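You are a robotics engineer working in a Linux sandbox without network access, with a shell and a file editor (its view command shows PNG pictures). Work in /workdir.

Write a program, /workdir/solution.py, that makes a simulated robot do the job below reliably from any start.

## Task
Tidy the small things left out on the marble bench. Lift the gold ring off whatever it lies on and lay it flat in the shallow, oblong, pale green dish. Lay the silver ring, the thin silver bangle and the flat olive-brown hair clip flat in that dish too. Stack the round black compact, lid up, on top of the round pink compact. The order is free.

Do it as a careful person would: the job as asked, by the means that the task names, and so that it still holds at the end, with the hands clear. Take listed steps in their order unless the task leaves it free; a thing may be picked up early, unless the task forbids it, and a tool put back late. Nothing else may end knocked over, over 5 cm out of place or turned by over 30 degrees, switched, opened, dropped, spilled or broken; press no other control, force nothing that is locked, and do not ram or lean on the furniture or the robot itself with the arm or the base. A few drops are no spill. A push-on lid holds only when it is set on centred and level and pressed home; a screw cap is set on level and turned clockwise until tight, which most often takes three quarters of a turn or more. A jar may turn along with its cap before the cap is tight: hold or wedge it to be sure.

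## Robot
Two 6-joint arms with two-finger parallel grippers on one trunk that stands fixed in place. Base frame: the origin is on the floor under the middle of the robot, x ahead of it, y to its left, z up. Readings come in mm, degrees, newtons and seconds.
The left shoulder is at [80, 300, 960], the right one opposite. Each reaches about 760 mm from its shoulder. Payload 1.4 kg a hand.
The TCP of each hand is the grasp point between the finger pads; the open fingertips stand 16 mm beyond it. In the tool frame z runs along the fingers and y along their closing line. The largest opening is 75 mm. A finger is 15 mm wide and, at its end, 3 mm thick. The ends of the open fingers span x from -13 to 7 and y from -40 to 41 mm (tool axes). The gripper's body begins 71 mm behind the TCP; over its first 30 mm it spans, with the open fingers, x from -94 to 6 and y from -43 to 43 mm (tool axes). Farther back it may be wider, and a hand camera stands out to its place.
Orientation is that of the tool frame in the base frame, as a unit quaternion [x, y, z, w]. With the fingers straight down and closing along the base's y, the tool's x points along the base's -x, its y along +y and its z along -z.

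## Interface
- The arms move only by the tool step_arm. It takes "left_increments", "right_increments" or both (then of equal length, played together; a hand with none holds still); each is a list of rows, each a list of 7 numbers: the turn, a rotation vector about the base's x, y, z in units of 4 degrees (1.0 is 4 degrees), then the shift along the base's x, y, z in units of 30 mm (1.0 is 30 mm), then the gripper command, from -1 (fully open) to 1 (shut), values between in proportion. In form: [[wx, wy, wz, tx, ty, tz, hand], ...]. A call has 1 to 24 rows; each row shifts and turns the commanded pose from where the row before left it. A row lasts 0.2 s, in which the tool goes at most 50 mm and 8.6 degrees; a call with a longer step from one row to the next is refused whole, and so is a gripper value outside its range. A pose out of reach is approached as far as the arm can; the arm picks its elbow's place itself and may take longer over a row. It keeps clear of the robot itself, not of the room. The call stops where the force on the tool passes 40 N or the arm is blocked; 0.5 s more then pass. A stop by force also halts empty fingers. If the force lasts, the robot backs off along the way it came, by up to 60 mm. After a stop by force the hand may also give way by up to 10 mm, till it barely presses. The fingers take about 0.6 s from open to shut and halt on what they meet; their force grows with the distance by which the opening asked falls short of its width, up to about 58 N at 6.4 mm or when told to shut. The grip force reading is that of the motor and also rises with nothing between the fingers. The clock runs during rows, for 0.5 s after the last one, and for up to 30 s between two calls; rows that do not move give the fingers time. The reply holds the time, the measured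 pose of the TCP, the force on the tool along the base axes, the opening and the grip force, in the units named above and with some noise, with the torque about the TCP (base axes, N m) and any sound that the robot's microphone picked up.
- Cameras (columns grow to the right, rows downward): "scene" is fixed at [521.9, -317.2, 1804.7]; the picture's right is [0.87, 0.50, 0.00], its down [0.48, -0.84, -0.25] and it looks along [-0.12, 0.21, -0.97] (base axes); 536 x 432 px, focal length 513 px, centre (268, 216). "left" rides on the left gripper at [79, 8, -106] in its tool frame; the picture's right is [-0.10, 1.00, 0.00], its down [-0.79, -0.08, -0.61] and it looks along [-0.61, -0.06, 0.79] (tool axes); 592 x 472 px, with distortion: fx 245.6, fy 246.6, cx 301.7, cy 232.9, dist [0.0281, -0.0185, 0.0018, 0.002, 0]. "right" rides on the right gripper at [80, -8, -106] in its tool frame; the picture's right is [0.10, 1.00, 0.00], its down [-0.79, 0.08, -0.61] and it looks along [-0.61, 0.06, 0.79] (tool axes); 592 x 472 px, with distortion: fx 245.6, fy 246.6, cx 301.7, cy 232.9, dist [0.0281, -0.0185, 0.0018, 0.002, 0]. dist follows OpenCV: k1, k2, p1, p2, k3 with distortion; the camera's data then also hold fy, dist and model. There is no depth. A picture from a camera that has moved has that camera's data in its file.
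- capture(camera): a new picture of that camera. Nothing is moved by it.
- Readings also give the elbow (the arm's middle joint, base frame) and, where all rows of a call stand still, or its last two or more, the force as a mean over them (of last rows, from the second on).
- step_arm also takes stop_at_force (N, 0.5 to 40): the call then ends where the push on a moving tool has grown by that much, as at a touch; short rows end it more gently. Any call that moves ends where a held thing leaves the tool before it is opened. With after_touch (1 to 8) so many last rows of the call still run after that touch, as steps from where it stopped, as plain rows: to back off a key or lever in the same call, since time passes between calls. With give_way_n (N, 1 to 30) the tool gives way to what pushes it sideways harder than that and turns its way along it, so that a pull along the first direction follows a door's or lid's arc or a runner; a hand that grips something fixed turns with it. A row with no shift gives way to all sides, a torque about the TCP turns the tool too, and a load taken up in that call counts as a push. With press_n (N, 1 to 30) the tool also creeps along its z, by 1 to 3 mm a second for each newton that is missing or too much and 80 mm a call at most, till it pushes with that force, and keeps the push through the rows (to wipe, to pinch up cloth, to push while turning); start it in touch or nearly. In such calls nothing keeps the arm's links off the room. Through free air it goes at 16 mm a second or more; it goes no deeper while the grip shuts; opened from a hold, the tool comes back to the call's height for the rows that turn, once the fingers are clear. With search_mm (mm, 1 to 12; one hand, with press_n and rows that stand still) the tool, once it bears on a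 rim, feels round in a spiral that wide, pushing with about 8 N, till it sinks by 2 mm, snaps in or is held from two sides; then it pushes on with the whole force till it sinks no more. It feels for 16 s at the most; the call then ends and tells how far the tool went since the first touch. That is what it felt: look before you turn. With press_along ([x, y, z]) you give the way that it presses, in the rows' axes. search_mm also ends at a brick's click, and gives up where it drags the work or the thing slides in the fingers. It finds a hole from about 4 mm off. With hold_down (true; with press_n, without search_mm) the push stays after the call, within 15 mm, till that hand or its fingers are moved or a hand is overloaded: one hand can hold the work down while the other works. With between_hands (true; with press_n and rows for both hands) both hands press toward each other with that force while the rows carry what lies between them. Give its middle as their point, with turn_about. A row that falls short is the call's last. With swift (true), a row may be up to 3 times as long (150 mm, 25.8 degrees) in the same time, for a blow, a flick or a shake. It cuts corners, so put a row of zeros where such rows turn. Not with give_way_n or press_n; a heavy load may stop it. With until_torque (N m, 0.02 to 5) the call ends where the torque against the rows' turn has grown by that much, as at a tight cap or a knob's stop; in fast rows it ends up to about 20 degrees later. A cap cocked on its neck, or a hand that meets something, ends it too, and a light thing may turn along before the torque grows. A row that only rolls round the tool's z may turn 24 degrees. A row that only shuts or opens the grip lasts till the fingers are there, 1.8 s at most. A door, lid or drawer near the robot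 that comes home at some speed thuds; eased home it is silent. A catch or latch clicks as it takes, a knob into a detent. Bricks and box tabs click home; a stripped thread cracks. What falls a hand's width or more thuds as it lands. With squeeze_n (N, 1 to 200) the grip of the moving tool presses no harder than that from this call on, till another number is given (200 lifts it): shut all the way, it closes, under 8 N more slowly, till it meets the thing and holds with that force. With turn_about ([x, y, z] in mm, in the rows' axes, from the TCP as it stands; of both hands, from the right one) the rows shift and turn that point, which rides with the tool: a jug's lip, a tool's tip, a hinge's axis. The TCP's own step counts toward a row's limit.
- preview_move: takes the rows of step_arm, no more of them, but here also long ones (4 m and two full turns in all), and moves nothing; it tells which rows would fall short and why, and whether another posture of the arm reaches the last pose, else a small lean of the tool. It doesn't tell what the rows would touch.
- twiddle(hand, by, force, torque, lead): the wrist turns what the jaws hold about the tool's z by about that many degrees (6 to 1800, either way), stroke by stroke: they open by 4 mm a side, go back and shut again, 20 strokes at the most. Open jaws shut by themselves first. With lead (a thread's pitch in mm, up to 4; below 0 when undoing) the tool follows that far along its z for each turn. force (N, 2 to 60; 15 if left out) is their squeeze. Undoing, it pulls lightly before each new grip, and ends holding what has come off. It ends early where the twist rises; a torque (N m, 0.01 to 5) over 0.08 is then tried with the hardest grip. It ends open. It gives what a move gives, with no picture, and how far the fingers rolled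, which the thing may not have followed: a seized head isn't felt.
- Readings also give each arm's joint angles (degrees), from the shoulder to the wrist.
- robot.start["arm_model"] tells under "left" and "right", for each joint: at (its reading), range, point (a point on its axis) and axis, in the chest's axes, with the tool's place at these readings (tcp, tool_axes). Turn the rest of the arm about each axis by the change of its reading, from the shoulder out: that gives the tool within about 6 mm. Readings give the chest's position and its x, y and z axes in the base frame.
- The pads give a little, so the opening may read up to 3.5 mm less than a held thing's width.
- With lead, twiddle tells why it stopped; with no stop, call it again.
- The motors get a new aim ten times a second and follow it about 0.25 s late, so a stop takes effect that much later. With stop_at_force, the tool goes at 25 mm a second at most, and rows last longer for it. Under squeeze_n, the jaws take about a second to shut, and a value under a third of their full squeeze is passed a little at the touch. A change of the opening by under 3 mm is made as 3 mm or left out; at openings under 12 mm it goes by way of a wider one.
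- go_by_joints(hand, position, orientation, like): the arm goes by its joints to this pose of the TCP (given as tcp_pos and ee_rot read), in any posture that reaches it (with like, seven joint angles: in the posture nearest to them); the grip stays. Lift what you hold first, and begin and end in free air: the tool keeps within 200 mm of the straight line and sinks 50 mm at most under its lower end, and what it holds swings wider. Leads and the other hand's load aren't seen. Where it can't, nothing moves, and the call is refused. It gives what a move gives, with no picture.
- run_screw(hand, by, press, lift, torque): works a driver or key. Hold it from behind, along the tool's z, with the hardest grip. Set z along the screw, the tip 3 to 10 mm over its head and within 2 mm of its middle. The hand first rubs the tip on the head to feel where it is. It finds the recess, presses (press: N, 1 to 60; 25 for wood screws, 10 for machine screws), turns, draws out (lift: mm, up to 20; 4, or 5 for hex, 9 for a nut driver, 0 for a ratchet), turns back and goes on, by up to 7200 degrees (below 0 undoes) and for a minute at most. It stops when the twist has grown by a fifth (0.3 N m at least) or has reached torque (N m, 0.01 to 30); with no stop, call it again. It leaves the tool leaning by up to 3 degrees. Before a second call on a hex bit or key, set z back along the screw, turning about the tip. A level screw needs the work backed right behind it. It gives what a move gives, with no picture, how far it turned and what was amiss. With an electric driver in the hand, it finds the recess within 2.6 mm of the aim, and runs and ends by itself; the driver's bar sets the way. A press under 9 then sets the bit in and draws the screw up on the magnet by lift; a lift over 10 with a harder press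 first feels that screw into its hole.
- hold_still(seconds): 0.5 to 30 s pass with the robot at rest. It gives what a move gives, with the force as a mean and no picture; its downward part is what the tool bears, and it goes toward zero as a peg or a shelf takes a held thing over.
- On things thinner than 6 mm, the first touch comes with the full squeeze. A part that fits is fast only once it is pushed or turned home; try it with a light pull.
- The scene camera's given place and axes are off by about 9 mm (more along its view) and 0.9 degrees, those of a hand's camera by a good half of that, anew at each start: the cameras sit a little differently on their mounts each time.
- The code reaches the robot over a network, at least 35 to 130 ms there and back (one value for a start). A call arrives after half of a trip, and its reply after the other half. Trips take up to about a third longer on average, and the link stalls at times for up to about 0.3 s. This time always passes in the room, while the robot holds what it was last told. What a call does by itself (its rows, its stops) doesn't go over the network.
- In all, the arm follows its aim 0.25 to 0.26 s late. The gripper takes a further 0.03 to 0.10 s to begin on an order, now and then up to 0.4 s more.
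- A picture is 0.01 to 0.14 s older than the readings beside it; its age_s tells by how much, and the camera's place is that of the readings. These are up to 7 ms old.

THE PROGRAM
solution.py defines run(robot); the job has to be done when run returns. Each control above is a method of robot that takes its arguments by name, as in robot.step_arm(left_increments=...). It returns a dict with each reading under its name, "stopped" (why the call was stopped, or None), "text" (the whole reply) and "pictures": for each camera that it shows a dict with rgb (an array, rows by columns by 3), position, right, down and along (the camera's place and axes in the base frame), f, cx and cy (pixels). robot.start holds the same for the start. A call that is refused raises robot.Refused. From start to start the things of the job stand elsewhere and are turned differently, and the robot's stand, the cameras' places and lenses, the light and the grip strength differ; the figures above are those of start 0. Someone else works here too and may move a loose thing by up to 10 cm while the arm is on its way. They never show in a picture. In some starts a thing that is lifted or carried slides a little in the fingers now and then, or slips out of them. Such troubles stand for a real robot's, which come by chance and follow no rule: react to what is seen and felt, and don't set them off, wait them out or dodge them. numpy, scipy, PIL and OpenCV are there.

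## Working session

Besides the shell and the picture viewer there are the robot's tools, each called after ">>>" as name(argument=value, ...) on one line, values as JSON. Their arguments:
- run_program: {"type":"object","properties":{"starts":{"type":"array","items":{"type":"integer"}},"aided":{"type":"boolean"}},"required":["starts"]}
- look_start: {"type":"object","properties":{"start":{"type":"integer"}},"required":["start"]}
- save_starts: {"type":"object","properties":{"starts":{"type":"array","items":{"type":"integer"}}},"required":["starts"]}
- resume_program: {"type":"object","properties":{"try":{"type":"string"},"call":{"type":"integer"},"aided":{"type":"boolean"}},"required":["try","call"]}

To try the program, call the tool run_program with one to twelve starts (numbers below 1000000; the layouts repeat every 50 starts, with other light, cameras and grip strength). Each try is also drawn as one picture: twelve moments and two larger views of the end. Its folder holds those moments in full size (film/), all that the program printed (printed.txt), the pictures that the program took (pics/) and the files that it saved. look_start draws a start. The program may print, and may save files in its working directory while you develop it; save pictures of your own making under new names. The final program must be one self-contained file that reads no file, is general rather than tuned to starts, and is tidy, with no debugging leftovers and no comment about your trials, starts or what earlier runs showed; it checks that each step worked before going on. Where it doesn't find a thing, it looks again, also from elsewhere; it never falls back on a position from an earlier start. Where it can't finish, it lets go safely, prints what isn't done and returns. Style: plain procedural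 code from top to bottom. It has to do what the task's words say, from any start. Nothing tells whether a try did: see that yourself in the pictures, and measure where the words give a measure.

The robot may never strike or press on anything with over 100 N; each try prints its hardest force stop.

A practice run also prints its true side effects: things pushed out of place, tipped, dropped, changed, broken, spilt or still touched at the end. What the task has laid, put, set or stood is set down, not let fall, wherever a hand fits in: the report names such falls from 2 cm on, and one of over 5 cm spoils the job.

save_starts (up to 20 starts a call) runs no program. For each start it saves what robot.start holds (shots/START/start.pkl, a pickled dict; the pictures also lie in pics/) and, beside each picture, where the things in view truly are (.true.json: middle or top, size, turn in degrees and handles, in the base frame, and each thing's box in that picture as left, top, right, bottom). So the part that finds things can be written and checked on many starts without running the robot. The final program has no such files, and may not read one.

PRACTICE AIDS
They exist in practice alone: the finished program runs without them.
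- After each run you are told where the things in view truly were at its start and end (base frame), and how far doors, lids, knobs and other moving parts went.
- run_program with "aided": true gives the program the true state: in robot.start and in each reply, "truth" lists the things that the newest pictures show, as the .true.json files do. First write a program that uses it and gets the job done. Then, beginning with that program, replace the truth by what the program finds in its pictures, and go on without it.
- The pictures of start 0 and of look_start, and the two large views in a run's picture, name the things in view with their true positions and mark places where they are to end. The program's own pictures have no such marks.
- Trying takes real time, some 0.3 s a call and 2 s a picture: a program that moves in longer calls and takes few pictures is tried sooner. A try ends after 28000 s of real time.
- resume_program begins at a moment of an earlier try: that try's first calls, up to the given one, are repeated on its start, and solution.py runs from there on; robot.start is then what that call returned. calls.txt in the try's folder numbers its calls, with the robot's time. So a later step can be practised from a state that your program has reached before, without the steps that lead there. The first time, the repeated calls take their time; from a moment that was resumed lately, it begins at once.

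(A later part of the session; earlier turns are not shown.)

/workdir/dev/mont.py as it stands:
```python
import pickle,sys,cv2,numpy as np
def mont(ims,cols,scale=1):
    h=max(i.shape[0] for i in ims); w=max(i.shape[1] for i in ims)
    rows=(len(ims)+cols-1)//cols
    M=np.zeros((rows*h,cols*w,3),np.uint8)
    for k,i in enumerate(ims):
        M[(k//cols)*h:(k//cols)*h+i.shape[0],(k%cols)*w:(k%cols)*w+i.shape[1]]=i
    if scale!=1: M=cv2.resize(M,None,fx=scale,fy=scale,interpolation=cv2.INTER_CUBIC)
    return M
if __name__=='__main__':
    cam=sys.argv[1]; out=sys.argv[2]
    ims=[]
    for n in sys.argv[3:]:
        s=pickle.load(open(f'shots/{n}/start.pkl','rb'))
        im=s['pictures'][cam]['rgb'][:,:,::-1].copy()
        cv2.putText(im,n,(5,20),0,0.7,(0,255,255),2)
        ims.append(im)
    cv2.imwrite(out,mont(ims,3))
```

```bash
cd /workdir; cat > dev/tr.py <<'E'
import json,pickle,sys
import numpy as np
def truth(n):
    T={}
    dish=None
    for c in ('scene','left','right'):
        for t in json.load(open(f'shots/{n}/pics/000_{c}.true.json'))['things']:
            if t['name']=='jewellery dish':
                if 'top' in t: dish=dict(t,centre=t['top'],size=[150,100,16])
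            elif 'centre' in t and 'size' in t:
                T[(t['name'],tuple(t['centre']))]=t
    out={}
    comp=[]
    for (nm,c),t in T.items():
        if nm=='powder compact': comp.append(t)
        else: out[nm]=t
    out['jewellery dish']=dish
    comp.sort(key=lambda t:np.hypot(*(np.array(t['centre'][:2])-np.array(out['jewellery dish']['centre'][:2])-[-115,60])))
    if comp: out['pink']=comp[0]
    if len(comp)>1: out['black']=comp[1]
    return out
if __name__=='__main__':
  for n in sys.argv[1:]:
    o=truth(n); s=pickle.load(open(f'shots/{n}/start.pkl','rb'))
    print(n,s['left_tcp_pos'],s['right_tcp_pos'],s['pictures']['scene']['position'],s['pictures']['scene']['f'],s['pictures']['left']['f'])
    print('   ',' | '.join(f"{k[:6]} {[int(x) for x in o[k]['centre']]} {int(o[k]['yaw'])}" for k in ('gold ring','pink','black','jewellery dish','silver ring','bangle','hair clip') if k in o))
E
python3 dev/tr.py $(seq 0 19); python3 - <<'E'
import pickle
for n in (3,7,13):
    s=pickle.load(open(f'/workdir/shots/{n}/start.pkl','rb')); print(s['text'])
E
```

```text
0 [305.3, 297.6, 1030.2] [285.6, -173.0, 1031.0] [ 521.9 -317.2 1804.7] 513.3 245.6
    gold r [450, -20, 871] -90 | pink [450, -20, 855] -90 | black [567, 65, 855] -70 | jewell [565, -80, 854] -90 | silver [394, -155, 853] 171 | bangle [505, -343, 854] -126 | hair c [527, 191, 854] -160
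1 [255.0, 99.9, 1030.3] [251.7, -106.2, 1031.3] [ 333.7   84.2 1818.7] 444.8 245.6
    gold r [450, -20, 871] -90 | pink [450, -20, 855] -90 | black [533, 221, 855] -145 | jewell [565, -80, 854] -90 | silver [497, -194, 853] -50 | bangle [522, -302, 854] -133 | hair c [561, 102, 854] 117
2 [299.5, 156.8, 1030.5] [253.7, -102.0, 1030.6] [ 273.4 -283.5 1709.2] 536.7 245.6
    gold r [400, 30, 871] -90 | pink [400, 30, 855] -90 | black [504, 200, 855] 32 | jewell [515, -30, 854] -90 | silver [346, -151, 853] 40 | bangle [444, -179, 854] 110 | hair c [406, 177, 854] 55
3 [293.9, 153.1, 1029.8] [397.5, -299.8, 884.6] [ 434.5   76.1 1773.4] 417.8 245.6
    pink [450, 30, 855] -90 | black [599, 190, 855] -119 | jewell [565, -30, 854] -90 | silver [465, -221, 853] -159 | bangle [446, -138, 854] -149 | hair c [466, 253, 854] -127
4 [294.6, 154.3, 1030.9] [246.0, -116.2, 1031.9] [ 585.    12.8 1764.9] 497.8 245.6
    gold r [550, 30, 871] -90 | pink [550, 30, 855] -90 | black [657, 204, 855] 128 | jewell [665, -30, 854] -90 | silver [581, -123, 853] 44 | bangle [531, -220, 854] 86 | hair c [519, 107, 854] 151
5 [244.6, 120.2, 1030.9] [248.8, -113.9, 1031.0] [ 455.8 -104.8 2195.9] 593.5 245.6
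    gold r [450, 30, 871] -90 | pink [450, 30, 855] -90 | black [441, 248, 855] -67 | jewell [565, -30, 854] -90 | silver [451, -58, 853] -93 | bangle [523, -317, 854] -127 | hair c [553, 135, 854] 85
6 [247.9, 112.1, 1031.6] [396.9, -300.0, 884.3] [ 428.1  -70.9 1798.9] 511.9 245.6
    gold r [450, 80, 871] -90 | pink [450, 80, 855] -90 | black [571, 227, 855] -100 | jewell [565, 20, 854] -90 | silver [564, -95, 853] -172 | bangle [504, -235, 854] -39 | hair c [502, 300, 854] 2
7 [249.1, 109.6, 1031.5] [397.6, -299.8, 885.0] [ 550.5 -157.  2175.4] 593.5 245.6
    gold r [400, 30, 871] -90 | pink [400, 30, 855] -90 | black [516, 266, 855] -88 | jewell [515, -30, 854] -90 | silver [422, -155, 853] 79 | bangle [429, -344, 854] 146 | hair c [374, 179, 854] -107
8 [295.2, 153.2, 1030.5] [396.9, -302.5, 884.7] [ 421.7  273.5 1794.3] 466.0 245.6
    gold r [450, 30, 871] -90 | pink [450, 30, 855] -90 | black [561, 236, 855] 19 | jewell [565, -30, 854] -90 | silver [458, -182, 853] 64 | bangle [601, -273, 854] 93 | hair c [449, 235, 854] -42
9 [251.8, 108.4, 1031.3] [279.3, -181.1, 1031.4] [ 507.6  190.2 1696.2] 455.2 245.6
    gold r [400, -20, 871] -90 | pink [400, -20, 855] -90 | black [537, 127, 855] -5 | jewell [515, -80, 854] -90 | silver [398, -280, 853] 124 | bangle [410, -136, 854] 95 | hair c [389, 145, 854] -164
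10 [253.0, 99.5, 1031.1] [288.5, -165.3, 1031.2] [ 359.7  277.7 1780.9] 544.0 245.6
    gold r [400, -20, 871] -90 | pink [400, -20, 855] -90 | black [435, 110, 855] -81 | jewell [515, -80, 854] -90 | silver [366, -184, 853] 174 | bangle [617, -220, 854] 92 | hair c [451, 198, 854] 25
11 [258.0, 92.1, 1029.7] [246.0, -121.7, 1034.1] [ 547.5  -31.7 1870.8] 503.4 245.6
    gold r [450, 30, 871] -90 | pink [450, 30, 855] -90 | black [515, 268, 855] -18 | jewell [565, -30, 854] -90 | silver [407, -143, 853] 74 | bangle [573, -335, 854] 173 | hair c [550, 82, 854] 3
12 [305.8, 299.8, 1028.8] [250.8, -107.3, 1030.8] [ 298.2 -100.9 1845.4] 488.2 245.6
    gold r [450, 30, 871] -90 | pink [450, 30, 855] -90 | black [454, 134, 855] 66 | jewell [565, -30, 854] -90 | silver [568, -139, 853] -116 | bangle [537, -317, 854] -30 | hair c [452, 233, 854] -92
13 [246.7, 116.2, 1032.2] [394.2, -299.6, 884.5] [ 518.8  -37.6 1802.4] 500.8 245.6
    gold r [450, 80, 871] -90 | pink [450, 80, 855] -90 | black [555, 225, 855] 168 | jewell [565, 20, 854] -90 | silver [524, -139, 853] -90 | bangle [601, -195, 854] 145 | hair c [473, 264, 854] 70
14 [257.8, 92.7, 1030.0] [247.9, -116.8, 1031.4] [ 471.6 -381.6 1822.1] 420.4 245.6
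    gold r [550, 30, 871] -90 | pink [550, 30, 855] -90 | black [663, 287, 855] 76 | jewell [665, -30, 854] -90 | silver [578, -129, 853] -173 | bangle [646, -345, 854] 149 | hair c [525, 258, 854] -105
15 [251.3, 110.2, 1031.1] [255.2, -99.1, 1030.5] [ 445.6    6.6 1825.3] 459.9 245.6
    gold r [450, 30, 871] -90 | pink [450, 30, 855] -90 | black [543, 234, 855] 45 | jewell [565, -30, 854] -90 | silver [399, -127, 853] -91 | bangle [535, -257, 854] 5 | hair c [465, 250, 854] 90
16 [303.2, 300.5, 1032.6] [298.2, -155.9, 1033.8] [ 620.8 -196.1 1834.1] 490.0 245.6
    gold r [450, 30, 871] -90 | pink [450, 30, 855] -90 | black [572, 154, 855] 40 | jewell [565, -30, 854] -90 | silver [472, -220, 853] -61 | bangle [566, -352, 854] 170 | hair c [436, 261, 854] 66
17 [251.9, 108.7, 1030.7] [398.3, -300.0, 884.6] [ 268.7 -166.7 1764.1] 514.7 245.6
    gold r [450, 30, 871] -90 | pink [450, 30, 855] -90 | black [507, 243, 855] -123 | jewell [565, -30, 854] -90 | silver [412, -58, 853] -102 | bangle [544, -169, 854] 157 | hair c [557, 89, 854] 180
18 [251.9, 107.0, 1031.1] [290.9, -161.2, 1030.5] [ 492.7  -29.1 1817.6] 545.1 245.6
    gold r [400, 30, 871] -90 | pink [400, 30, 855] -90 | black [463, 221, 855] 57 | jewell [515, -30, 854] -90 | silver [368, -88, 853] 39 | bangle [472, -309, 854] -174 | hair c [357, 146, 854] -29
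19 [280.1, 184.7, 1031.3] [396.8, -303.3, 884.5] [ 698.7  188.3 1793.1] 431.6 245.6
    gold r [550, 130, 871] -90 | pink [550, 130, 855] -90 | black [541, 233, 855] 41 | jewell [665, 70, 854] -90 | silver [495, -27, 853] -131 | bangle [536, -186, 854] 32 | hair c [650, 330, 854] 142
t: 0.0
left_tcp_pos: [293.9, 153.1, 1029.8]
left_ee_rot: [0.002, 1.0, -0.001, -0.004]
left_force: [-0.4, -0.2, -0.8]
left_torque: [-0.02, 0.0, 0.01]
left_gripper_width: 75.0
left_gripper_force: 0.0
left_joint angles: [27.7, 10.6, 0.0, 81.7, 88.1, 89.7, 27.5]
left_elbow: [121.1, 268.2, 1219.0]
right_tcp_pos: [397.5, -299.8, 884.6]
right_ee_rot: [-0.005, 1.0, -0.004, 0.001]
right_force: [-0.1, 0.6, 0.2]
right_torque: [-0.01, 0.02, 0.01]
right_gripper_width: 75.0
right_gripper_force: 0.0
right_joint angles: [0.3, 26.8, 0.0, 93.3, 59.9, 90.5, -0.3]
right_elbow: [199.0, -298.9, 1196.1]
chest position: [-0.0, 0.0, 959.9]
chest axes: [[1.0, 0.0, 0.0], [0.0, 1.0, 0.0], [0.0, 0.0, 1.0]]
t: 0.0
left_tcp_pos: [249.1, 109.6, 1031.5]
left_ee_rot: [0.002, 1.0, -0.004, -0.001]
left_force: [-0.1, 0.3, -0.9]
left_torque: [-0.01, 0.0, -0.04]
left_gripper_width: 75.0
left_gripper_force: 0.1
left_joint angles: [39.0, 7.2, 0.0, 85.2, 87.5, 89.6, 38.9]
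left_elbow: [101.1, 267.0, 1221.9]
right_tcp_pos: [397.6, -299.8, 885.0]
right_ee_rot: [-0.004, 1.0, -0.004, 0.001]
right_force: [-1.2, -0.2, -0.3]
right_torque: [-0.01, -0.04, -0.01]
right_gripper_width: 75.0
right_gripper_force: 0.0
right_joint angles: [0.3, 26.7, 0.0, 93.3, 59.9, 90.4, -0.2]
right_elbow: [199.0, -299.0, 1196.2]
chest position: [-0.1, -0.1, 960.0]
chest axes: [[1.0, 0.0, 0.0], [0.0, 1.0, 0.0], [0.0, 0.0, 1.0]]
t: 0.0
left_tcp_pos: [246.7, 116.2, 1032.2]
left_ee_rot: [0.001, 1.0, -0.007, 0.003]
left_force: [-0.3, 0.2, 0.0]
left_torque: [-0.02, -0.02, 0.0]
left_gripper_width: 74.9
left_gripper_force: 0.1
left_joint angles: [38.3, 5.3, 0.0, 87.0, 86.9, 89.6, 38.2]
left_elbow: [95.0, 272.2, 1223.1]
right_tcp_pos: [394.2, -299.6, 884.5]
right_ee_rot: [-0.005, 1.0, -0.003, -0.007]
right_force: [0.1, 0.2, -0.1]
right_torque: [0.0, -0.02, -0.01]
right_gripper_width: 74.9
right_gripper_force: 0.0
right_joint angles: [0.3, 26.8, 0.0, 93.3, 60.6, 90.4, -0.3]
right_elbow: [198.9, -298.9, 1195.9]
chest position: [-0.0, -0.1, 960.0]
chest axes: [[1.0, 0.0, 0.0], [0.0, 1.0, 0.0], [0.0, 0.0, 1.0]]
```

>>> look_start(start=3)

```text
t: 0.0
left_tcp_pos: [293.9, 153.1, 1029.8]
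left_ee_rot: [0.002, 1.0, -0.001, -0.004]
left_force: [-0.4, -0.2, -0.8]
left_torque: [-0.02, 0.0, 0.01]
left_gripper_width: 75.0
left_gripper_force: 0.0
left_joint angles: [27.7, 10.6, 0.0, 81.7, 88.1, 89.7, 27.5]
left_elbow: [121.1, 268.2, 1219.0]
right_tcp_pos: [397.5, -299.8, 884.6]
right_ee_rot: [-0.005, 1.0, -0.004, 0.001]
right_force: [-0.1, 0.6, 0.2]
right_torque: [-0.01, 0.02, 0.01]
right_gripper_width: 75.0
right_gripper_force: 0.0
right_joint angles: [0.3, 26.8, 0.0, 93.3, 59.9, 90.5, -0.3]
right_elbow: [199.0, -298.9, 1196.1]
chest position: [-0.0, 0.0, 959.9]
chest axes: [[1.0, 0.0, 0.0], [0.0, 1.0, 0.0], [0.0, 0.0, 1.0]]
pictures: runs/002_start3/pics/000_scene.png, runs/002_start3/pics/000_right.png, runs/002_start3/pics/000_left.png
```

```bash
cd /workdir; python3 dev/mont.py right v/a.png 3 4 7 9 13 19; python3 dev/mont.py left v/b.png 3 4 7 9 13 19
```

```text
(no output)
```

View /workdir/v/a.png

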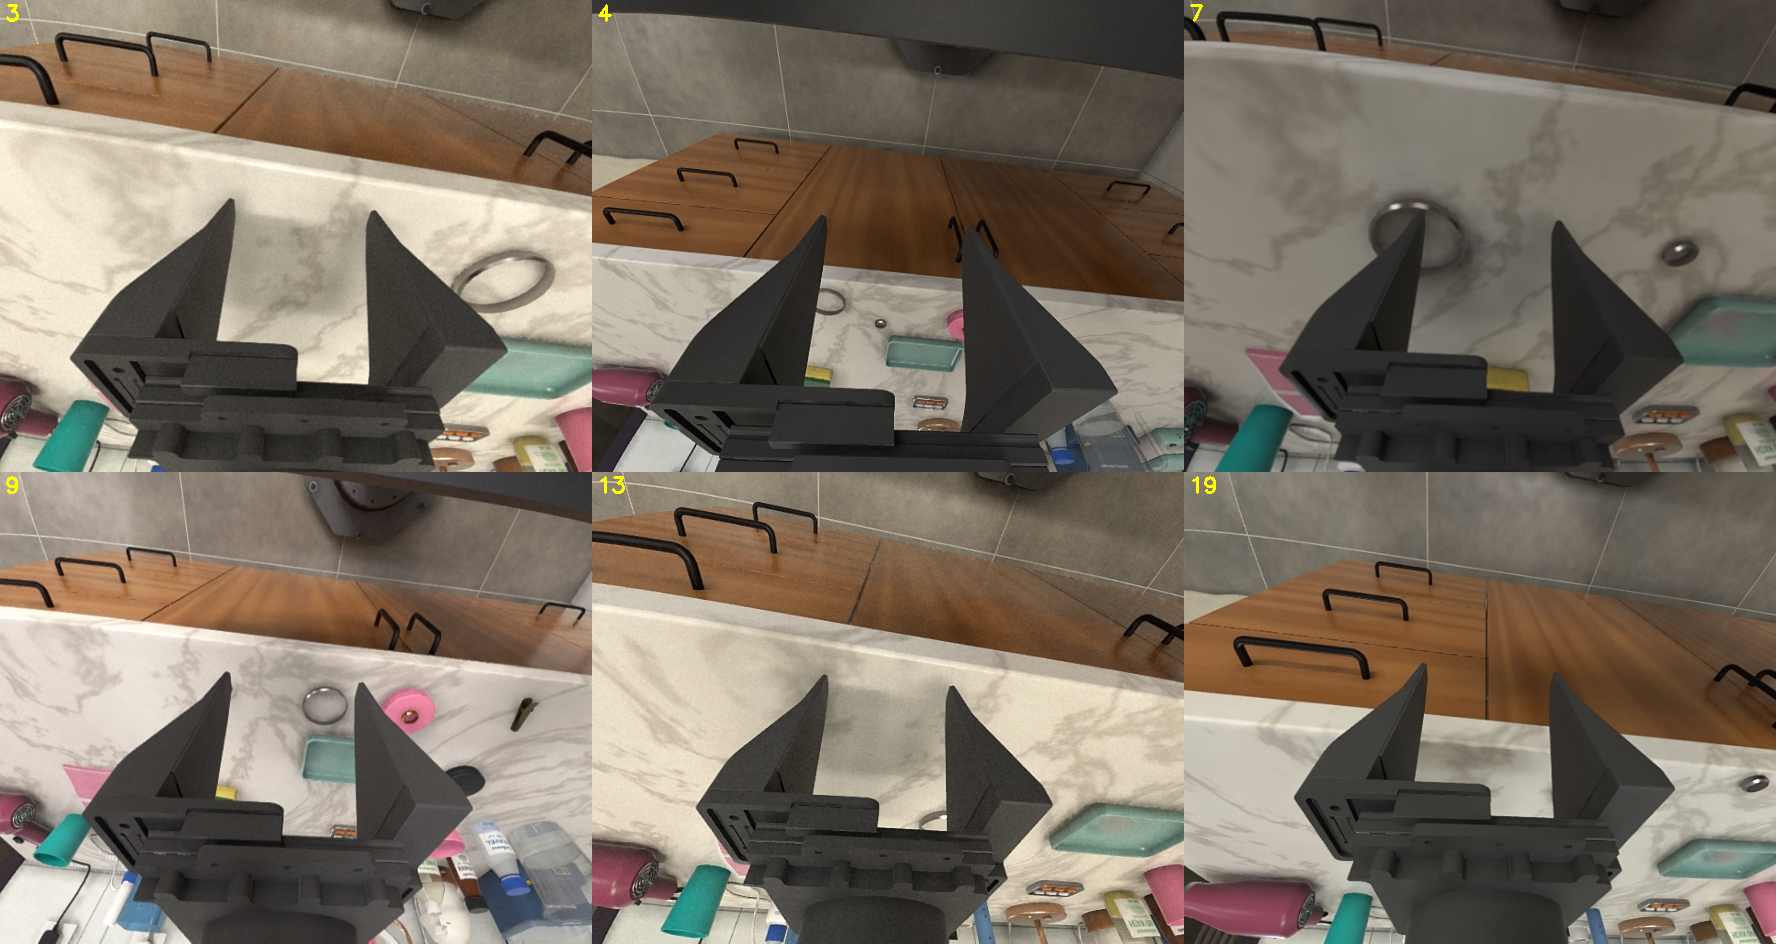

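```bash
cd /workdir; cat > dev/c1.py <<'E'
import pickle,numpy as np
from scipy.spatial.transform import Rotation as Ro
np.set_printoptions(precision=2,suppress=True,linewidth=200)
for n in range(20):
    s=pickle.load(open(f'shots/{n}/start.pkl','rb'))
    for h in ('left','right'):
        p=s['pictures'][h]; R=Ro.from_quat(s[h+'_ee_rot']).as_matrix(); t=np.array(s[h+'_tcp_pos'])
        print(n,h[0],R.T@(p['position']-t),R.T@p['right'],R.T@p['along'],p['f'],p['fy'],p['cx'],p['cy'],p['rgb'].shape,p['dist'][:2]) if n<10 or h=='left' else 0
    print('    scene',s['pictures']['scene']['rgb'].shape,s['pictures']['scene'].get('dist'))
E
python3 dev/c1.py | grep -v "scene (432, 536, 3) None"
cat > solution.py <<'E'
import pickle, numpy as np
from scipy.spatial.transform import Rotation as Ro
def run(robot):
    log=[]
    def rec(tag,r):
        log.append((tag,dict(r)))
        print(tag,r.get('t'),r.get('stopped'),[ (h[0],r.get(h+'_tcp_pos'),r.get(h+'_ee_rot'),r.get(h+'_force'),r.get(h+'_gripper_width'),r.get(h+'_gripper_force')) for h in ('right',)],list(r.get('pictures',{})))
        return r
    rec('start',robot.start)
    r=rec('still',robot.step_arm(right_increments=[[0,0,0,0,0,0,-1]]))
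    print(r['text'])
    r=rec('cap',robot.capture(camera='right'))
    print(r['text'])
    r=rec('x+150',robot.step_arm(right_increments=[[0,0,0,1,0,0,-1]]*5))
    r=rec('still',robot.step_arm(right_increments=[[0,0,0,0,0,0,-1]]))
    r=rec('still',robot.step_arm(right_increments=[[0,0,0,0,0,0,-1]]))
    r=rec('cap',robot.capture(camera='right'))
    r=rec('z-90',robot.step_arm(right_increments=[[0,0,0,0,0,-1,-1]]*3))
    r=rec('cap',robot.capture(camera='right'))
    for ax in range(3):
        for d in (1,1,1,1,-1,-1,-1,-1,-1,-1):
            row=[0]*7; row[6]=-1; row[3+ax]=d/30*1.5
            rec(f'ax{ax} {d*1.5}',robot.step_arm(right_increments=[row]))
    for g in (-0.8,-0.6,-0.4,-0.2,0,0.2,0.4,0.6,0.8,1):
        rec(f'g{g}',robot.step_arm(right_increments=[[0,0,0,0,0,0,g]]))
        rec('cap',robot.capture(camera='right'))
    print(robot.preview_move(right_increments=[[0,0,0,10,0,0,1]]))
    pickle.dump(log,open('log.pkl','wb'))
E
```

```text
0 l [  80.41    8.56 -106.4 ] [-0.1   0.99  0.  ] [-0.61 -0.06  0.79] 245.6 246.6 301.7 232.9 (472, 592, 3) [ 0.03 -0.02]
0 r [  79.35   -8.56 -106.65] [0.09 1.   0.  ] [-0.61  0.06  0.79] 245.6 246.6 301.7 232.9 (472, 592, 3) [ 0.03 -0.02]
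1 l [  79.99    7.5  -106.75] [-0.1  1.   0. ] [-0.61 -0.06  0.79] 245.6 246.6 301.7 232.9 (472, 592, 3) [ 0.03 -0.02]
1 r [  78.81   -7.88 -106.92] [0.1 1.  0. ] [-0.61  0.06  0.79] 245.6 246.6 301.7 232.9 (472, 592, 3) [ 0.03 -0.02]
2 l [  79.76    7.28 -106.52] [-0.1  1.   0. ] [-0.61 -0.06  0.79] 245.6 246.6 301.7 232.9 (472, 592, 3) [ 0.03 -0.02]
2 r [  78.79   -7.41 -106.55] [0.1 1.  0. ] [-0.61  0.06  0.79] 245.6 246.6 301.7 232.9 (472, 592, 3) [ 0.03 -0.02]
3 l [  78.99    8.67 -106.39] [-0.1  1.  -0. ] [-0.61 -0.06  0.79] 245.6 246.6 301.7 232.9 (472, 592, 3) [ 0.03 -0.02]
3 r [  80.17   -8.15 -106.6 ] [0.1 1.  0. ] [-0.61  0.06  0.79] 245.6 246.6 301.7 232.9 (472, 592, 3) [ 0.03 -0.02]
4 l [  79.71    7.3  -106.62] [-0.1  1.   0. ] [-0.61 -0.06  0.79] 245.6 246.6 301.7 232.9 (472, 592, 3) [ 0.03 -0.02]
4 r [  78.92   -7.38 -106.68] [ 0.1  1.  -0. ] [-0.61  0.06  0.79] 245.6 246.6 301.7 232.9 (472, 592, 3) [ 0.03 -0.02]
5 l [  79.54    6.36 -106.56] [-0.1  1.  -0. ] [-0.61 -0.06  0.79] 245.6 246.6 301.7 232.9 (472, 592, 3) [ 0.03 -0.02]
5 r [  78.9    -6.95 -107.05] [ 0.1  1.  -0. ] [-0.61  0.06  0.79] 245.6 246.6 301.7 232.9 (472, 592, 3) [ 0.03 -0.02]
6 l [  79.23    7.16 -106.44] [-0.1  1.  -0. ] [-0.61 -0.06  0.79] 245.6 246.6 301.7 232.9 (472, 592, 3) [ 0.03 -0.02]
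6 r [  79.57   -7.3  -106.5 ] [0.1 1.  0. ] [-0.61  0.06  0.79] 245.6 246.6 301.7 232.9 (472, 592, 3) [ 0.03 -0.02]
7 l [  79.55    8.63 -106.61] [-0.1  1.  -0. ] [-0.61 -0.06  0.79] 245.6 246.6 301.7 232.9 (472, 592, 3) [ 0.03 -0.02]
7 r [  79.95   -8.21 -106.6 ] [ 0.1  1.  -0. ] [-0.61  0.06  0.79] 245.6 246.6 301.7 232.9 (472, 592, 3) [ 0.03 -0.02]
8 l [  79.42    8.73 -106.63] [-0.1  1.   0. ] [-0.61 -0.06  0.79] 245.6 246.6 301.7 232.9 (472, 592, 3) [ 0.03 -0.02]
8 r [  79.8    -8.65 -106.63] [ 0.1  1.  -0. ] [-0.61  0.06  0.79] 245.6 246.6 301.7 232.9 (472, 592, 3) [ 0.03 -0.02]
9 l [  78.78    7.8  -106.32] [-0.1  1.   0. ] [-0.61 -0.06  0.79] 245.6 246.6 301.7 232.9 (472, 592, 3) [ 0.03 -0.02]
9 r [  79.7    -7.35 -106.26] [0.1 1.  0. ] [-0.61  0.06  0.79] 245.6 246.6 301.7 232.9 (472, 592, 3) [ 0.03 -0.02]
10 l [  79.15    8.43 -106.21] [-0.1  1.   0. ] [-0.61 -0.06  0.79] 245.6 246.6 301.7 232.9 (472, 592, 3) [ 0.03 -0.02]
11 l [  80.38    8.68 -106.41] [-0.1  1.   0. ] [-0.61 -0.06  0.79] 245.6 246.6 301.7 232.9 (472, 592, 3) [ 0.03 -0.02]
12 l [  79.      6.95 -106.56] [-0.1  1.  -0. ] [-0.61 -0.06  0.79] 245.6 246.6 301.7 232.9 (472, 592, 3) [ 0.03 -0.02]
13 l [  79.58    8.95 -106.52] [-0.1  1.  -0. ] [-0.61 -0.06  0.79] 245.6 246.6 301.7 232.9 (472, 592, 3) [ 0.03 -0.02]
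14 l [  79.97    7.28 -106.4 ] [-0.1  1.  -0. ] [-0.61 -0.06  0.79] 245.6 246.6 301.7 232.9 (472, 592, 3) [ 0.03 -0.02]
15 l [  78.99    7.59 -106.26] [-0.1  1.   0. ] [-0.61 -0.06  0.79] 245.6 246.6 301.7 232.9 (472, 592, 3) [ 0.03 -0.02]
16 l [  79.13    7.13 -106.56] [-0.1  1.  -0. ] [-0.61 -0.06  0.79] 245.6 246.6 301.7 232.9 (472, 592, 3) [ 0.03 -0.02]
17 l [  80.31    7.33 -106.67] [-0.09  1.    0.  ] [-0.61 -0.06  0.79] 245.6 246.6 301.7 232.9 (472, 592, 3) [ 0.03 -0.02]
18 l [  78.89    6.7  -106.46] [-0.1  1.   0. ] [-0.61 -0.06  0.79] 245.6 246.6 301.7 232.9 (472, 592, 3) [ 0.03 -0.02]
19 l [  79.1     7.   -106.38] [-0.1  1.  -0. ] [-0.61 -0.06  0.79] 245.6 246.6 301.7 232.9 (472, 592, 3) [ 0.03 -0.02]
```

>>> run_program(starts=[0], aided=true)

```text
start 0: the program ran to its end; ended at 39 s after 59 calls; force stops 0; side effects: none; picture: runs/003_start0/film.png
truly, at the start (base frame, mm): gold ring middle [450.0, -20.0, 871.0], turned -90.0 degrees; jewellery dish top [565.0, -80.0, 854.0], turned -90.0 degrees; silver ring middle [394.0, -155.0, 853.0], turned 171.0 degrees; bangle middle [505.0, -343.0, 854.0], turned -126.0 degrees; hair clip middle [527.0, 191.0, 854.0], turned -160.0 degrees; powder compact middle [567.0, 65.0, 855.0], turned -70.0 degrees; powder compact middle [450.0, -20.0, 855.0], turned -90.0 degrees; compact lid middle [450.0, -20.0, 865.0], turned to -0.0 degrees (shut 0.0, open 115.0); hair clip jaw middle [525.0, 190.0, 857.0], turned to -0.0 degrees (shut 0.0, open 28.0); jewellery dish middle [565.0, -80.0, 858.0], turned -90.0 degrees; Sunday lid middle [497.0, 546.0, 876.0], turned to -0.0 degrees (shut 0.0, open 120.0); Saturday lid middle [497.0, 581.0, 876.0], turned to -0.0 degrees (shut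 0.0, open 120.0); compact lid middle [567.0, 65.0, 865.0], turned to -0.0 degrees (shut 0.0, open 115.0); Friday lid middle [497.0, 615.0, 876.0], turned to -0.0 degrees (shut 0.0, open 120.0); travel bottle cap middle [710.0, 230.0, 968.0], turned -80.0 degrees; Thursday lid middle [497.0, 650.0, 876.0], turned to -0.0 degrees (shut 0.0, open 120.0)
truly, at the end (base frame, mm): gold ring middle [450.0, -20.0, 871.0], turned -90.0 degrees; jewellery dish top [565.0, -80.0, 854.0], turned -90.0 degrees; silver ring middle [394.0, -155.0, 853.0], turned 171.0 degrees; bangle middle [505.0, -343.0, 854.0], turned -126.0 degrees; hair clip middle [527.0, 191.0, 854.0], turned -160.0 degrees; powder compact middle [567.0, 65.0, 855.0], turned -70.0 degrees; powder compact middle [450.0, -20.0, 855.0], turned -90.0 degrees; compact lid middle [450.0, -20.0, 865.0], turned to -0.0 degrees (shut 0.0, open 115.0); jewellery dish middle [565.0, -80.0, 858.0], turned -90.0 degrees; hair clip jaw middle [525.0, 190.0, 857.0], turned to -0.0 degrees (shut 0.0, open 28.0); Sunday lid middle [497.0, 546.0, 876.0], turned to -0.0 degrees (shut 0.0, open 120.0); compact lid middle [567.0, 65.0, 865.0], turned to -0.0 degrees (shut 0.0, open 115.0); Saturday lid middle [497.0, 581.0, 876.0], turned to -0.0 degrees (shut 0.0, open 120.0); Friday lid middle [497.0, 615.0, 876.0], turned to -0.0 degrees (shut 0.0, open 120.0); travel bottle cap middle [710.0, 230.0, 968.0], turned -80.0 degrees; Thursday lid middle [497.0, 650.0, 876.0], turned to -0.0 degrees (shut 0.0, open 120.0)
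truly, parts that move: compact lid turns from 0 (shut) to 115 (open) degrees: -0 at the start, -0 to -0 on the way, -0 at the end; hair clip jaw turns from 0 (shut) to 28 (open) degrees: -0 at the start, -0 to -0 on the way, -0 at the end; Sunday lid turns from 0 (shut) to 120 (open) degrees: -0 at the start, -0 to -0 on the way, -0 at the end; Saturday lid turns from 0 (shut) to 120 (open) degrees: -0 at the start, -0 to -0 on the way, -0 at the end; compact lid turns from 0 (shut) to 115 (open) degrees: -0 at the start, -0 to -0 on the way, -0 at the end; Friday lid turns from 0 (shut) to 120 (open) degrees: -0 at the start, -0 to -0 on the way, -0 at the end; Thursday lid turns from 0 (shut) to 120 (open) degrees: -0 at the start, -0 to -0 on the way, -0 at the end
0], 'yaw': -90.0}, {'name': 'silver ring', 'centre': [394.0, -155.0, 853.0], 'size': [23.0, 22.0, 7.0], 'yaw': 171.0, 'tilt': 0, 'foot_top_z': [850.0, 857.0]}, {'name': 'bangle', 'centre': [505.0, -343.0, 854.0], 'size': [66.0, 63.0, 9.0], 'yaw': -126.0, 'tilt': 0, 'foot_top_z': [850.0, 859.0]}, {'name': 'hair clip', 'centre': [527.0, 191.0, 854.0], 'size': [60.0, 13.0, 9.0], 'yaw': -160.0, 'tilt': 0, 'foot_top_z': [850.0, 859.0]}, {'name': 'powder compact', 'centre': [567.0, 65.0, 855.0], 'size': [70.0, 68.0, 11.0], 'yaw': -70.0, 'tilt': 0, 'foot_top_z': [850.0, 861.0]}, {'name': 'powder compact', 'centre': [450.0, -20.0, 855.0], 'size': [70.0, 68.0, 11.0], 'yaw': -90.0, 'tilt': 0, 'foot_top_z': [850.0, 861.0]}, {'name': 'compact lid', 'centre': [450.0, -20.0, 865.0], 'handles': [[415.0, -20.0, 865.0]], 'moves': 'turns', 'axis': [0.0, 1.0, 0.0], 'pivot': [485.0, -20.0, 861.0], 'now': -0.0, 'shut_open': [0.0, 115.0]}, {'name': 'jewellery dish', 'centre': [565.0, -80.0, 858.0], 'size': [150.0, 100.0, 16.0],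 'yaw': -90.0, 'tilt': 0, 'foot_top_z': [850.0, 866.0]}, {'name': 'hair clip jaw', 'centre': [525.0, 190.0, 857.0], 'handles': [[503.0, 182.0, 862.0]], 'moves': 'turns', 'axis': [0.34, -0.94, 0.0], 'pivot': [514.0, 186.0, 857.0], 'now': -0.0, 'shut_open': [0.0, 28.0]}, {'name': 'Sunday lid', 'centre': [497.0, 546.0, 876.0], 'handles': [[473.0, 546.0, 876.0]], 'moves': 'turns', 'axis': [0.0, 1.0, 0.0], 'pivot': [524.0, 546.0, 874.0], 'now': -0.0, 'shut_open': [0.0, 120.0]}, {'name': 'compact lid', 'centre': [567.0, 65.0, 865.0], 'handles': [[534.0, 53.0, 865.0]], 'moves': 'turns', 'axis': [-0.34, 0.94, 0.0], 'pivot': [600.0, 77.0, 861.0], 'now': -0.0, 'shut_open': [0.0, 115.0]}, {'name': 'Saturday lid', 'centre': [497.0, 581.0, 876.0], 'handles': [[473.0, 581.0, 876.0]], 'moves': 'turns', 'axis': [0.0, 1.0, 0.0], 'pivot': [524.0, 581.0, 874.0], 'now': -0.0, 'shut_open': [0.0, 120.0]}, {'name': 'Friday lid', 'centre': [497.0, 615.0, 876.0], 'handles': [[473.0, 615.0, 876.0]], 'moves': 'turns', 'axis': [0.0, 1.0, 0.0], 'pivot': [524.0, 615.0, 874.0], 'now': -0.0, 'shut_open': [0.0, 120.0]}, {'name': 'travel bottle cap', 'centre': [710.0, 230.0, 968.0], 'size': [38.0, 38.0, 16.0], 'yaw': -80.0, 'tilt': 0, 'foot_top_z': [960.0, 976.0]}, {'name': 'Thursday lid', 'centre': [497.0, 650.0, 876.0], 'handles': [[473.0, 650.0, 876.0]], 'moves': 'turns', 'axis': [0.0, 1.0, 0.0], 'pivot': [524.0, 650.0, 874.0], 'now': -0.0, 'shut_open': [0.0, 120.0]}], 'pictures': {}}
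```

```bash
cd /workdir; ls runs/003_start0 runs/003_start0/pics | head -30; cut -c1-260 runs/003_start0/printed.txt | grep -v "^left\|chest" | head -95 | sed 's/np.float64//g'; tail -c 100000 runs/003_start0/printed.txt | tail -1 | cut -c1-400
```

```text
runs/003_start0:
calls.txt
film
film.png
log.pkl
pics
printed.txt
solution.py

runs/003_start0/pics:
000_left.json
000_left.png
000_right.json
000_right.png
000_scene.json
000_scene.png
002_right.json
002_right.png
006_right.json
006_right.png
008_right.json
008_right.png
045_right.json
045_right.png
047_right.json
047_right.png
049_right.json
049_right.png
052_right.json
052_right.png
start 0.0 None [('r', [285.6, -173.0, 1031.0], [-0.003, 1.0, -0.003, 0.0], [0.7, -0.5, 0.4], 74.9, 0.1)] ['scene', 'right', 'left']
still 0.8 None [('r', [285.6, -173.0, 1031.0], [-0.003, 1.0, -0.003, 0.001], [-0.9, 0.1, -0.4], 74.9, 0.1)] []
t: 0.8
right_tcp_pos: [285.6, -173.0, 1031.0]
right_ee_rot: [-0.003, 1.0, -0.003, 0.001]
right_force: [-0.9, 0.1, -0.4]
right_mean force: [0.41, 0.02, -0.13]
right_torque: [0.02, 0.0, 0.0]
right_gripper_width: 74.9
right_gripper_force: 0.1
right_joint angles: [25.4, 6.7, 0.0, 85.8, 87.5, 90.3, 25.1]
right_elbow: [106.0, -278.1, 1222.0]
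right joints allow a turn about the tool's z of: [90.0, -150.0]
cap None None [('r', None, None, None, None, None)] ['right']
taken
x+150 1.9 None [('r', [302.8, -173.3, 1029.6], [-0.001, 1.0, -0.003, 0.0], [-4.3, -0.7, -2.1], 74.9, 0.0)] []
still 2.6 None [('r', [302.9, -173.3, 1029.6], [-0.001, 1.0, -0.003, 0.0], [-2.9, -0.4, -2.2], 74.9, 0.0)] []
still 3.4 None [('r', [302.9, -173.3, 1029.6], [-0.001, 1.0, -0.003, 0.0], [-2.8, -0.7, -1.9], 74.9, 0.1)] []
cap None None [('r', None, None, None, None, None)] ['right']
z-90 4.7 None [('r', [306.9, -171.0, 941.5], [-0.001, 1.0, -0.001, 0.005], [5.5, 2.4, 2.6], 74.9, 0.0)] []
cap None None [('r', None, None, None, None, None)] ['right']
ax0 1.5 5.6 None [('r', [305.8, -171.2, 940.3], [-0.001, 1.0, -0.002, 0.003], [-0.9, -0.4, -1.0], 74.9, 0.0)] []
ax0 1.5 6.4 None [('r', [306.3, -171.7, 940.2], [-0.002, 1.0, -0.002, 0.003], [-3.7, -1.2, -1.3], 74.9, 0.0)] []
ax0 1.5 7.2 None [('r', [307.5, -171.7, 939.6], [-0.002, 1.0, -0.002, 0.003], [-3.4, -1.2, -1.2], 74.9, 0.0)] []
ax0 1.5 8.0 None [('r', [309.2, -172.5, 939.9], [-0.002, 1.0, -0.002, 0.003], [-3.4, -1.0, -1.3], 74.9, 0.1)] []
ax0 -1.5 8.8 None [('r', [309.1, -172.4, 939.9], [-0.002, 1.0, -0.002, 0.003], [0.2, -0.4, -0.2], 74.9, 0.2)] []
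ax0 -1.5 9.6 None [('r', [308.8, -172.0, 939.9], [-0.003, 1.0, -0.002, 0.003], [2.7, 1.3, 0.3], 74.9, 0.1)] []
ax0 -1.5 10.4 None [('r', [308.2, -172.6, 939.4], [-0.002, 1.0, -0.002, 0.003], [3.0, 1.3, 1.2], 74.9, 0.0)] []
ax0 -1.5 11.2 None [('r', [306.1, -173.4, 938.4], [-0.002, 1.0, -0.003, 0.0], [3.0, 2.4, 0.9], 74.9, 0.1)] []
ax0 -1.5 12.0 None [('r', [304.7, -173.8, 937.9], [-0.003, 1.0, -0.003, 0.0], [3.2, 2.2, 1.3], 74.9, 0.1)] []
ax0 -1.5 12.8 None [('r', [302.5, -173.9, 937.5], [-0.004, 1.0, -0.004, -0.001], [3.8, 0.5, 2.3], 74.9, 0.0)] []
ax1 1.5 13.6 None [('r', [302.1, -173.1, 937.6], [-0.004, 1.0, -0.004, -0.001], [2.9, 0.4, 0.8], 74.9, 0.1)] []
ax1 1.5 14.4 None [('r', [301.8, -172.2, 937.5], [-0.004, 1.0, -0.004, -0.001], [1.3, -0.7, 0.2], 74.9, 0.0)] []
ax1 1.5 15.2 None [('r', [300.8, -170.4, 937.4], [-0.004, 1.0, -0.004, -0.001], [1.0, -0.1, -0.5], 74.9, 0.1)] []
ax1 1.5 15.9 None [('r', [300.2, -168.9, 937.5], [-0.004, 1.0, -0.004, -0.001], [-1.5, -1.3, -0.8], 74.9, 0.0)] []
ax1 -1.5 16.8 None [('r', [300.4, -169.2, 937.6], [-0.003, 1.0, -0.004, -0.001], [-0.2, -0.7, 0.0], 74.9, 0.0)] []
ax1 -1.5 17.6 None [('r', [300.7, -170.1, 937.7], [-0.002, 1.0, -0.004, -0.001], [1.0, 0.0, -0.4], 74.9, 0.0)] []
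ax1 -1.5 18.4 None [('r', [301.4, -171.0, 937.6], [-0.002, 1.0, -0.004, -0.001], [2.3, 1.1, 1.5], 74.9, 0.1)] []
ax1 -1.5 19.1 None [('r', [301.6, -171.9, 937.6], [-0.001, 1.0, -0.004, -0.001], [0.8, 1.7, -0.4], 74.9, 0.1)] []
ax1 -1.5 20.0 None [('r', [302.1, -172.9, 937.7], [-0.001, 1.0, -0.003, 0.0], [3.7, 3.1, 1.8], 74.9, 0.0)] []
ax1 -1.5 20.8 None [('r', [302.4, -174.1, 937.8], [-0.002, 1.0, -0.004, 0.0], [3.5, 2.5, 1.3], 74.9, 0.2)] []
ax2 1.5 21.6 None [('r', [302.7, -174.8, 938.1], [-0.002, 1.0, -0.003, 0.0], [1.7, 1.5, 0.0], 74.9, 0.1)] []
ax2 1.5 22.4 None [('r', [302.3, -174.9, 938.3], [-0.002, 1.0, -0.003, 0.0], [2.2, 1.5, -1.2], 74.9, 0.1)] []
ax2 1.5 23.2 None [('r', [301.9, -176.0, 938.6], [-0.002, 1.0, -0.004, -0.002], [0.4, 0.6, -1.4], 74.9, 0.2)] []
ax2 1.5 24.0 None [('r', [301.0, -177.0, 940.0], [-0.002, 1.0, -0.004, -0.004], [0.8, 0.0, -2.6], 74.9, 0.0)] []
ax2 -1.5 24.8 None [('r', [301.3, -176.8, 940.4], [-0.002, 1.0, -0.004, -0.002], [0.2, -0.1, 0.0], 74.9, 0.1)] []
ax2 -1.5 25.6 None [('r', [302.4, -176.7, 940.5], [-0.002, 1.0, -0.003, 0.0], [1.2, 1.0, 0.4], 74.9, 0.1)] []
ax2 -1.5 26.4 None [('r', [302.9, -176.3, 939.7], [-0.002, 1.0, -0.003, 0.001], [-0.5, 0.0, 0.6], 74.9, 0.1)] []
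ax2 -1.5 27.2 None [('r', [303.0, -175.7, 938.7], [-0.003, 1.0, -0.003, 0.002], [1.3, 1.5, 1.2], 74.9, 0.0)] []
ax2 -1.5 28.0 None [('r', [302.7, -175.6, 938.1], [-0.003, 1.0, -0.003, 0.002], [4.9, 0.9, 0.7], 74.9, 0.2)] []
ax2 -1.5 28.8 None [('r', [302.9, -176.3, 936.2], [-0.002, 1.0, -0.002, 0.002], [1.4, 1.1, 1.3], 74.9, 0.0)] []
g-0.8 29.8 None [('r', [302.8, -176.1, 936.2], [-0.002, 1.0, -0.002, 0.002], [1.0, -0.2, 1.8], 67.9, 0.1)] []
cap None None [('r', None, None, None, None, None)] ['right']
g-0.6 30.9 None [('r', [302.9, -176.1, 936.0], [-0.002, 1.0, -0.002, 0.002], [0.7, 0.5, 0.2], 60.0, 0.1)] []
cap None None [('r', None, None, None, None, None)] ['right']
g-0.4 32.0 None [('r', [303.0, -176.4, 936.0], [-0.002, 1.0, -0.002, 0.002], [1.8, 0.6, 1.0], 53.0, 0.0)] []
cap None None [('r', None, None, None, None, None)] ['right']
g-0.2 33.0 None [('r', [302.9, -176.2, 936.0], [-0.002, 1.0, -0.002, 0.002], [0.9, 0.6, 1.2], 45.1, 0.0)] []
cap None None [('r', None, None, None, None, None)] ['right']
g0 34.1 None [('r', [303.0, -176.4, 936.0], [-0.002, 1.0, -0.002, 0.002], [2.1, 0.9, 0.2], 37.9, 0.0)] []
cap None None [('r', None, None, None, None, None)] ['right']
g0.2 35.0 None [('r', [302.8, -176.2, 936.0], [-0.003, 1.0, -0.002, 0.002], [1.5, 0.5, 0.4], 30.0, 0.0)] []
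cap None None [('r', None, None, None, None, None)] ['right']
g0.4 35.9 None [('r', [303.0, -176.5, 935.9], [-0.002, 1.0, -0.002, 0.002], [0.6, 0.5, 0.5], 23.0, 0.0)] []
cap None None [('r', None, None, None, None, None)] ['right']
g0.6 37.0 None [('r', [302.8, -176.2, 936.0], [-0.003, 1.0, -0.002, 0.002], [0.1, -0.1, 0.6], 14.9, 0.1)] []
cap None None [('r', None, None, None, None, None)] ['right']
g0.8 38.0 None [('r', [302.9, -176.5, 935.9], [-0.002, 1.0, -0.002, 0.002], [2.5, 0.8, 0.8], 7.9, 0.0)] []
cap None None [('r', None, None, None, None, None)] ['right']
g1 39.1 None [('r', [302.8, -176.2, 935.9], [-0.003, 1.0, -0.002, 0.002], [0.0, 0.3, 0.6], 0.0, 44.5)] []
cap None None [('r', None, None, None, None, None)] ['right']
{'stopped': None, 'text': 'right hand would fall short: row 1 (row 1: joint 4 at its end (1 is at the shoulder); short by 126.0 mm and 0.0 degrees; no clear posture reaches the last pose from here; it does with the tool turned by [0.0, -30.0, 0.0] degrees abou
{'stopped': None, 'text': 'right hand would fall short: row 1 (row 1: joint 4 at its end (1 is at the shoulder); short by 126.0 mm and 0.0 degrees; no clear posture reaches the last pose from here; it does with the tool turned by [0.0, -30.0, 0.0] degrees about the base axes)', 'right hand would fall short': 'row 1 (row 1: joint 4 at its end (1 is at the shoulder); short by 126.0 mm and 0.0 degree
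```

```bash
cd /workdir; python3 - <<'E'
import pickle
L=pickle.load(open('runs/003_start0/log.pkl','rb'))
print(L[3][1]['text']); print([k for k in L[3][1]])
E
cat > dev/kin.py <<'E'
import pickle,numpy as np
from scipy.spatial.transform import Rotation as Ro
from scipy.optimize import least_squares
np.set_printoptions(precision=1,suppress=True,linewidth=200)
s=pickle.load(open('/workdir/shots/0/start.pkl','rb'))
J=[0,1,3,4,5,6]
def rot(v):
    a=np.linalg.norm(v)
    if a<1e-12: return np.eye(3)
    k=v/a;K=np.array([[0,-k[2],k[1]],[k[2],0,-k[0]],[-k[1],k[0],0]])
    return np.eye(3)+np.sin(a)*K+(1-np.cos(a))*K@K
def fk(h,q,s=s):
    m=s['arm_model'][h]; R=np.eye(3); t=np.zeros(3); ax=[];pt=[]
    for qi,j in zip(q,J):
        a=np.array(m['axis'][j]);p=np.array(m['point'][j])
        ax.append(R@a);pt.append(R@p+t)
        Q=rot(a*np.radians(qi-m['at'][j]))
        t=t+R@(p-Q@p);R=R@Q
    return R@np.array(m['tcp'])+t+[0,0,960],R@np.array(m['tool_axes']).T,np.array(ax),np.array(pt)+[0,0,960]
def ik(h,p,R,q0=None):
    m=s['arm_model'][h]; lim=np.array(m['range'])[J]
    lim[2,0]=22
    q=np.array([0,50,70,30,90,0.]) if q0 is None else np.array(q0,float)
    for it in range(60):
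        P,Q,ax,pt=fk(h,q)
        e=np.r_[p-P,200*Ro.from_matrix(R@Q.T).as_rotvec()]
        if np.linalg.norm(e)<0.05:break
        Jm=np.vstack([np.cross(ax,P-pt).T,200*ax.T])
        d=np.degrees(np.linalg.solve(Jm.T@Jm+100*np.eye(6),Jm.T@e))
        d*=min(1,20/np.abs(d).max())
        q=np.clip(q+d,lim[:,0]+2,lim[:,1]-2)
    return q,np.linalg.norm(e)
def ori(head,pitch):
    return Ro.from_euler('z',head,degrees=True).as_matrix()@Ro.from_euler('y',-pitch,degrees=True).as_matrix()@np.diag([-1.,1,-1])
if __name__=='__main__':
    L=pickle.load(open('/workdir/runs/003_start0/log.pkl','rb'))
    for k in (3,7,20):
        r=L[k][1];print(fk('right',np.array(r['right_joint angles'])[J])[0],r['right_tcp_pos'])
    for z in (868,910):
      print('z',z)
      for head in (0,30,60,90,115):
        out=[]
        for pitch in (-30,-15,0,10,20,30,35,40,45,50):
            ok=[r for r in range(250,760,10) if ik('right',np.array([60+r,-300,z]),ori(head,pitch))[1]<0.5]
            out.append(f'{pitch}:{ok[0]}-{ok[-1]}' if ok else f'{pitch}:none')
        print(head,' '.join(out))
E
python3 dev/kin.py
```

```text
t: 1.9
left_tcp_pos: [305.3, 297.5, 1030.2]
left_ee_rot: [0.006, 1.0, -0.003, -0.001]
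left_force: [0.0, 0.2, -0.5]
left_torque: [-0.01, -0.02, 0.02]
left_gripper_width: 74.9
left_gripper_force: 0.0
left_joint angles: [0.4, 4.8, 0.0, 88.2, 87.2, 89.6, -0.3]
left_elbow: [102.0, 300.0, 1223.2]
right_tcp_pos: [302.8, -173.3, 1029.6]
right_ee_rot: [-0.001, 1.0, -0.003, 0.0]
right_force: [-4.3, -0.7, -2.1]
right_torque: [0.0, 0.0, -0.05]
right_gripper_width: 74.9
right_gripper_force: 0.0
right_joint angles: [24.0, 10.3, 0.0, 82.0, 87.9, 90.3, 23.9]
right_elbow: [121.0, -273.0, 1219.9]
right hand out of reach, approached as far as the arm can: row 1 (row 1: joint 4 at its end (1 is at the shoulder); short by 11.0 mm and 0.0 degrees)
right joints allow a turn about the tool's z of: [90.0, -150.0]
chest position: [-0.1, -0.2, 959.9]
chest axes: [[1.0, 0.0, 0.0], [0.0, 1.0, 0.0], [0.0, 0.0, 1.0]]
['stopped', 'text', 't', 'left_tcp_pos', 'left_ee_rot', 'left_force', 'left_torque', 'left_gripper_width', 'left_gripper_force', 'left_joint angles', 'left_elbow', 'right_tcp_pos', 'right_ee_rot', 'right_force', 'right_torque', 'right_gripper_width', 'right_gripper_force', 'right_joint angles', 'right_elbow', 'right hand out of reach, approached as far as the arm can', "right joints allow a turn about the tool's z of", 'chest position', 'chest axes', 'truth', 'pictures']
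[ 302.9 -173.3 1029.7] [302.8, -173.3, 1029.6]
[ 306.9 -170.9  941.7] [306.9, -171.0, 941.5]
[ 301.9 -172.2  937.7] [301.8, -172.2, 937.5]
z 868
0 -30:250-290 -15:250-380 0:250-460 10:250-500 20:250-550 30:250-590 35:250-610 40:250-640 45:250-660 50:250-680
30 -30:250-310 -15:250-390 0:250-470 10:250-500 20:250-540 30:250-580 35:250-600 40:250-620 45:250-640 50:250-650
60 -30:250-380 -15:250-440 0:250-480 10:250-510 20:250-530 30:250-550 35:250-560 40:250-570 45:250-580 50:250-590
90 -30:250-490 -15:250-500 0:250-500 10:250-500 20:250-500 30:250-500 35:250-490 40:250-490 45:250-480 50:320-460
115 -30:250-570 -15:250-550 0:250-520 10:250-500 20:none 30:none 35:none 40:none 45:none 50:none
z 910
0 -30:none -15:250-340 0:250-440 10:250-490 20:250-530 30:250-580 35:250-600 40:250-620 45:250-650 50:250-670
30 -30:250-260 -15:250-360 0:250-440 10:250-490 20:250-530 30:250-570 35:250-590 40:250-610 45:250-630 50:250-640
60 -30:250-340 -15:250-410 0:250-460 10:250-490 20:250-510 30:250-530 35:250-540 40:250-550 45:250-560 50:250-580
90 -30:250-470 -15:250-480 0:250-480 10:250-480 20:250-480 30:250-470 35:250-460 40:250-450 45:250-440 50:320-420
115 -30:250-560 -15:250-530 0:250-500 10:250-470 20:none 30:none 35:none 40:none 45:none 50:none
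```

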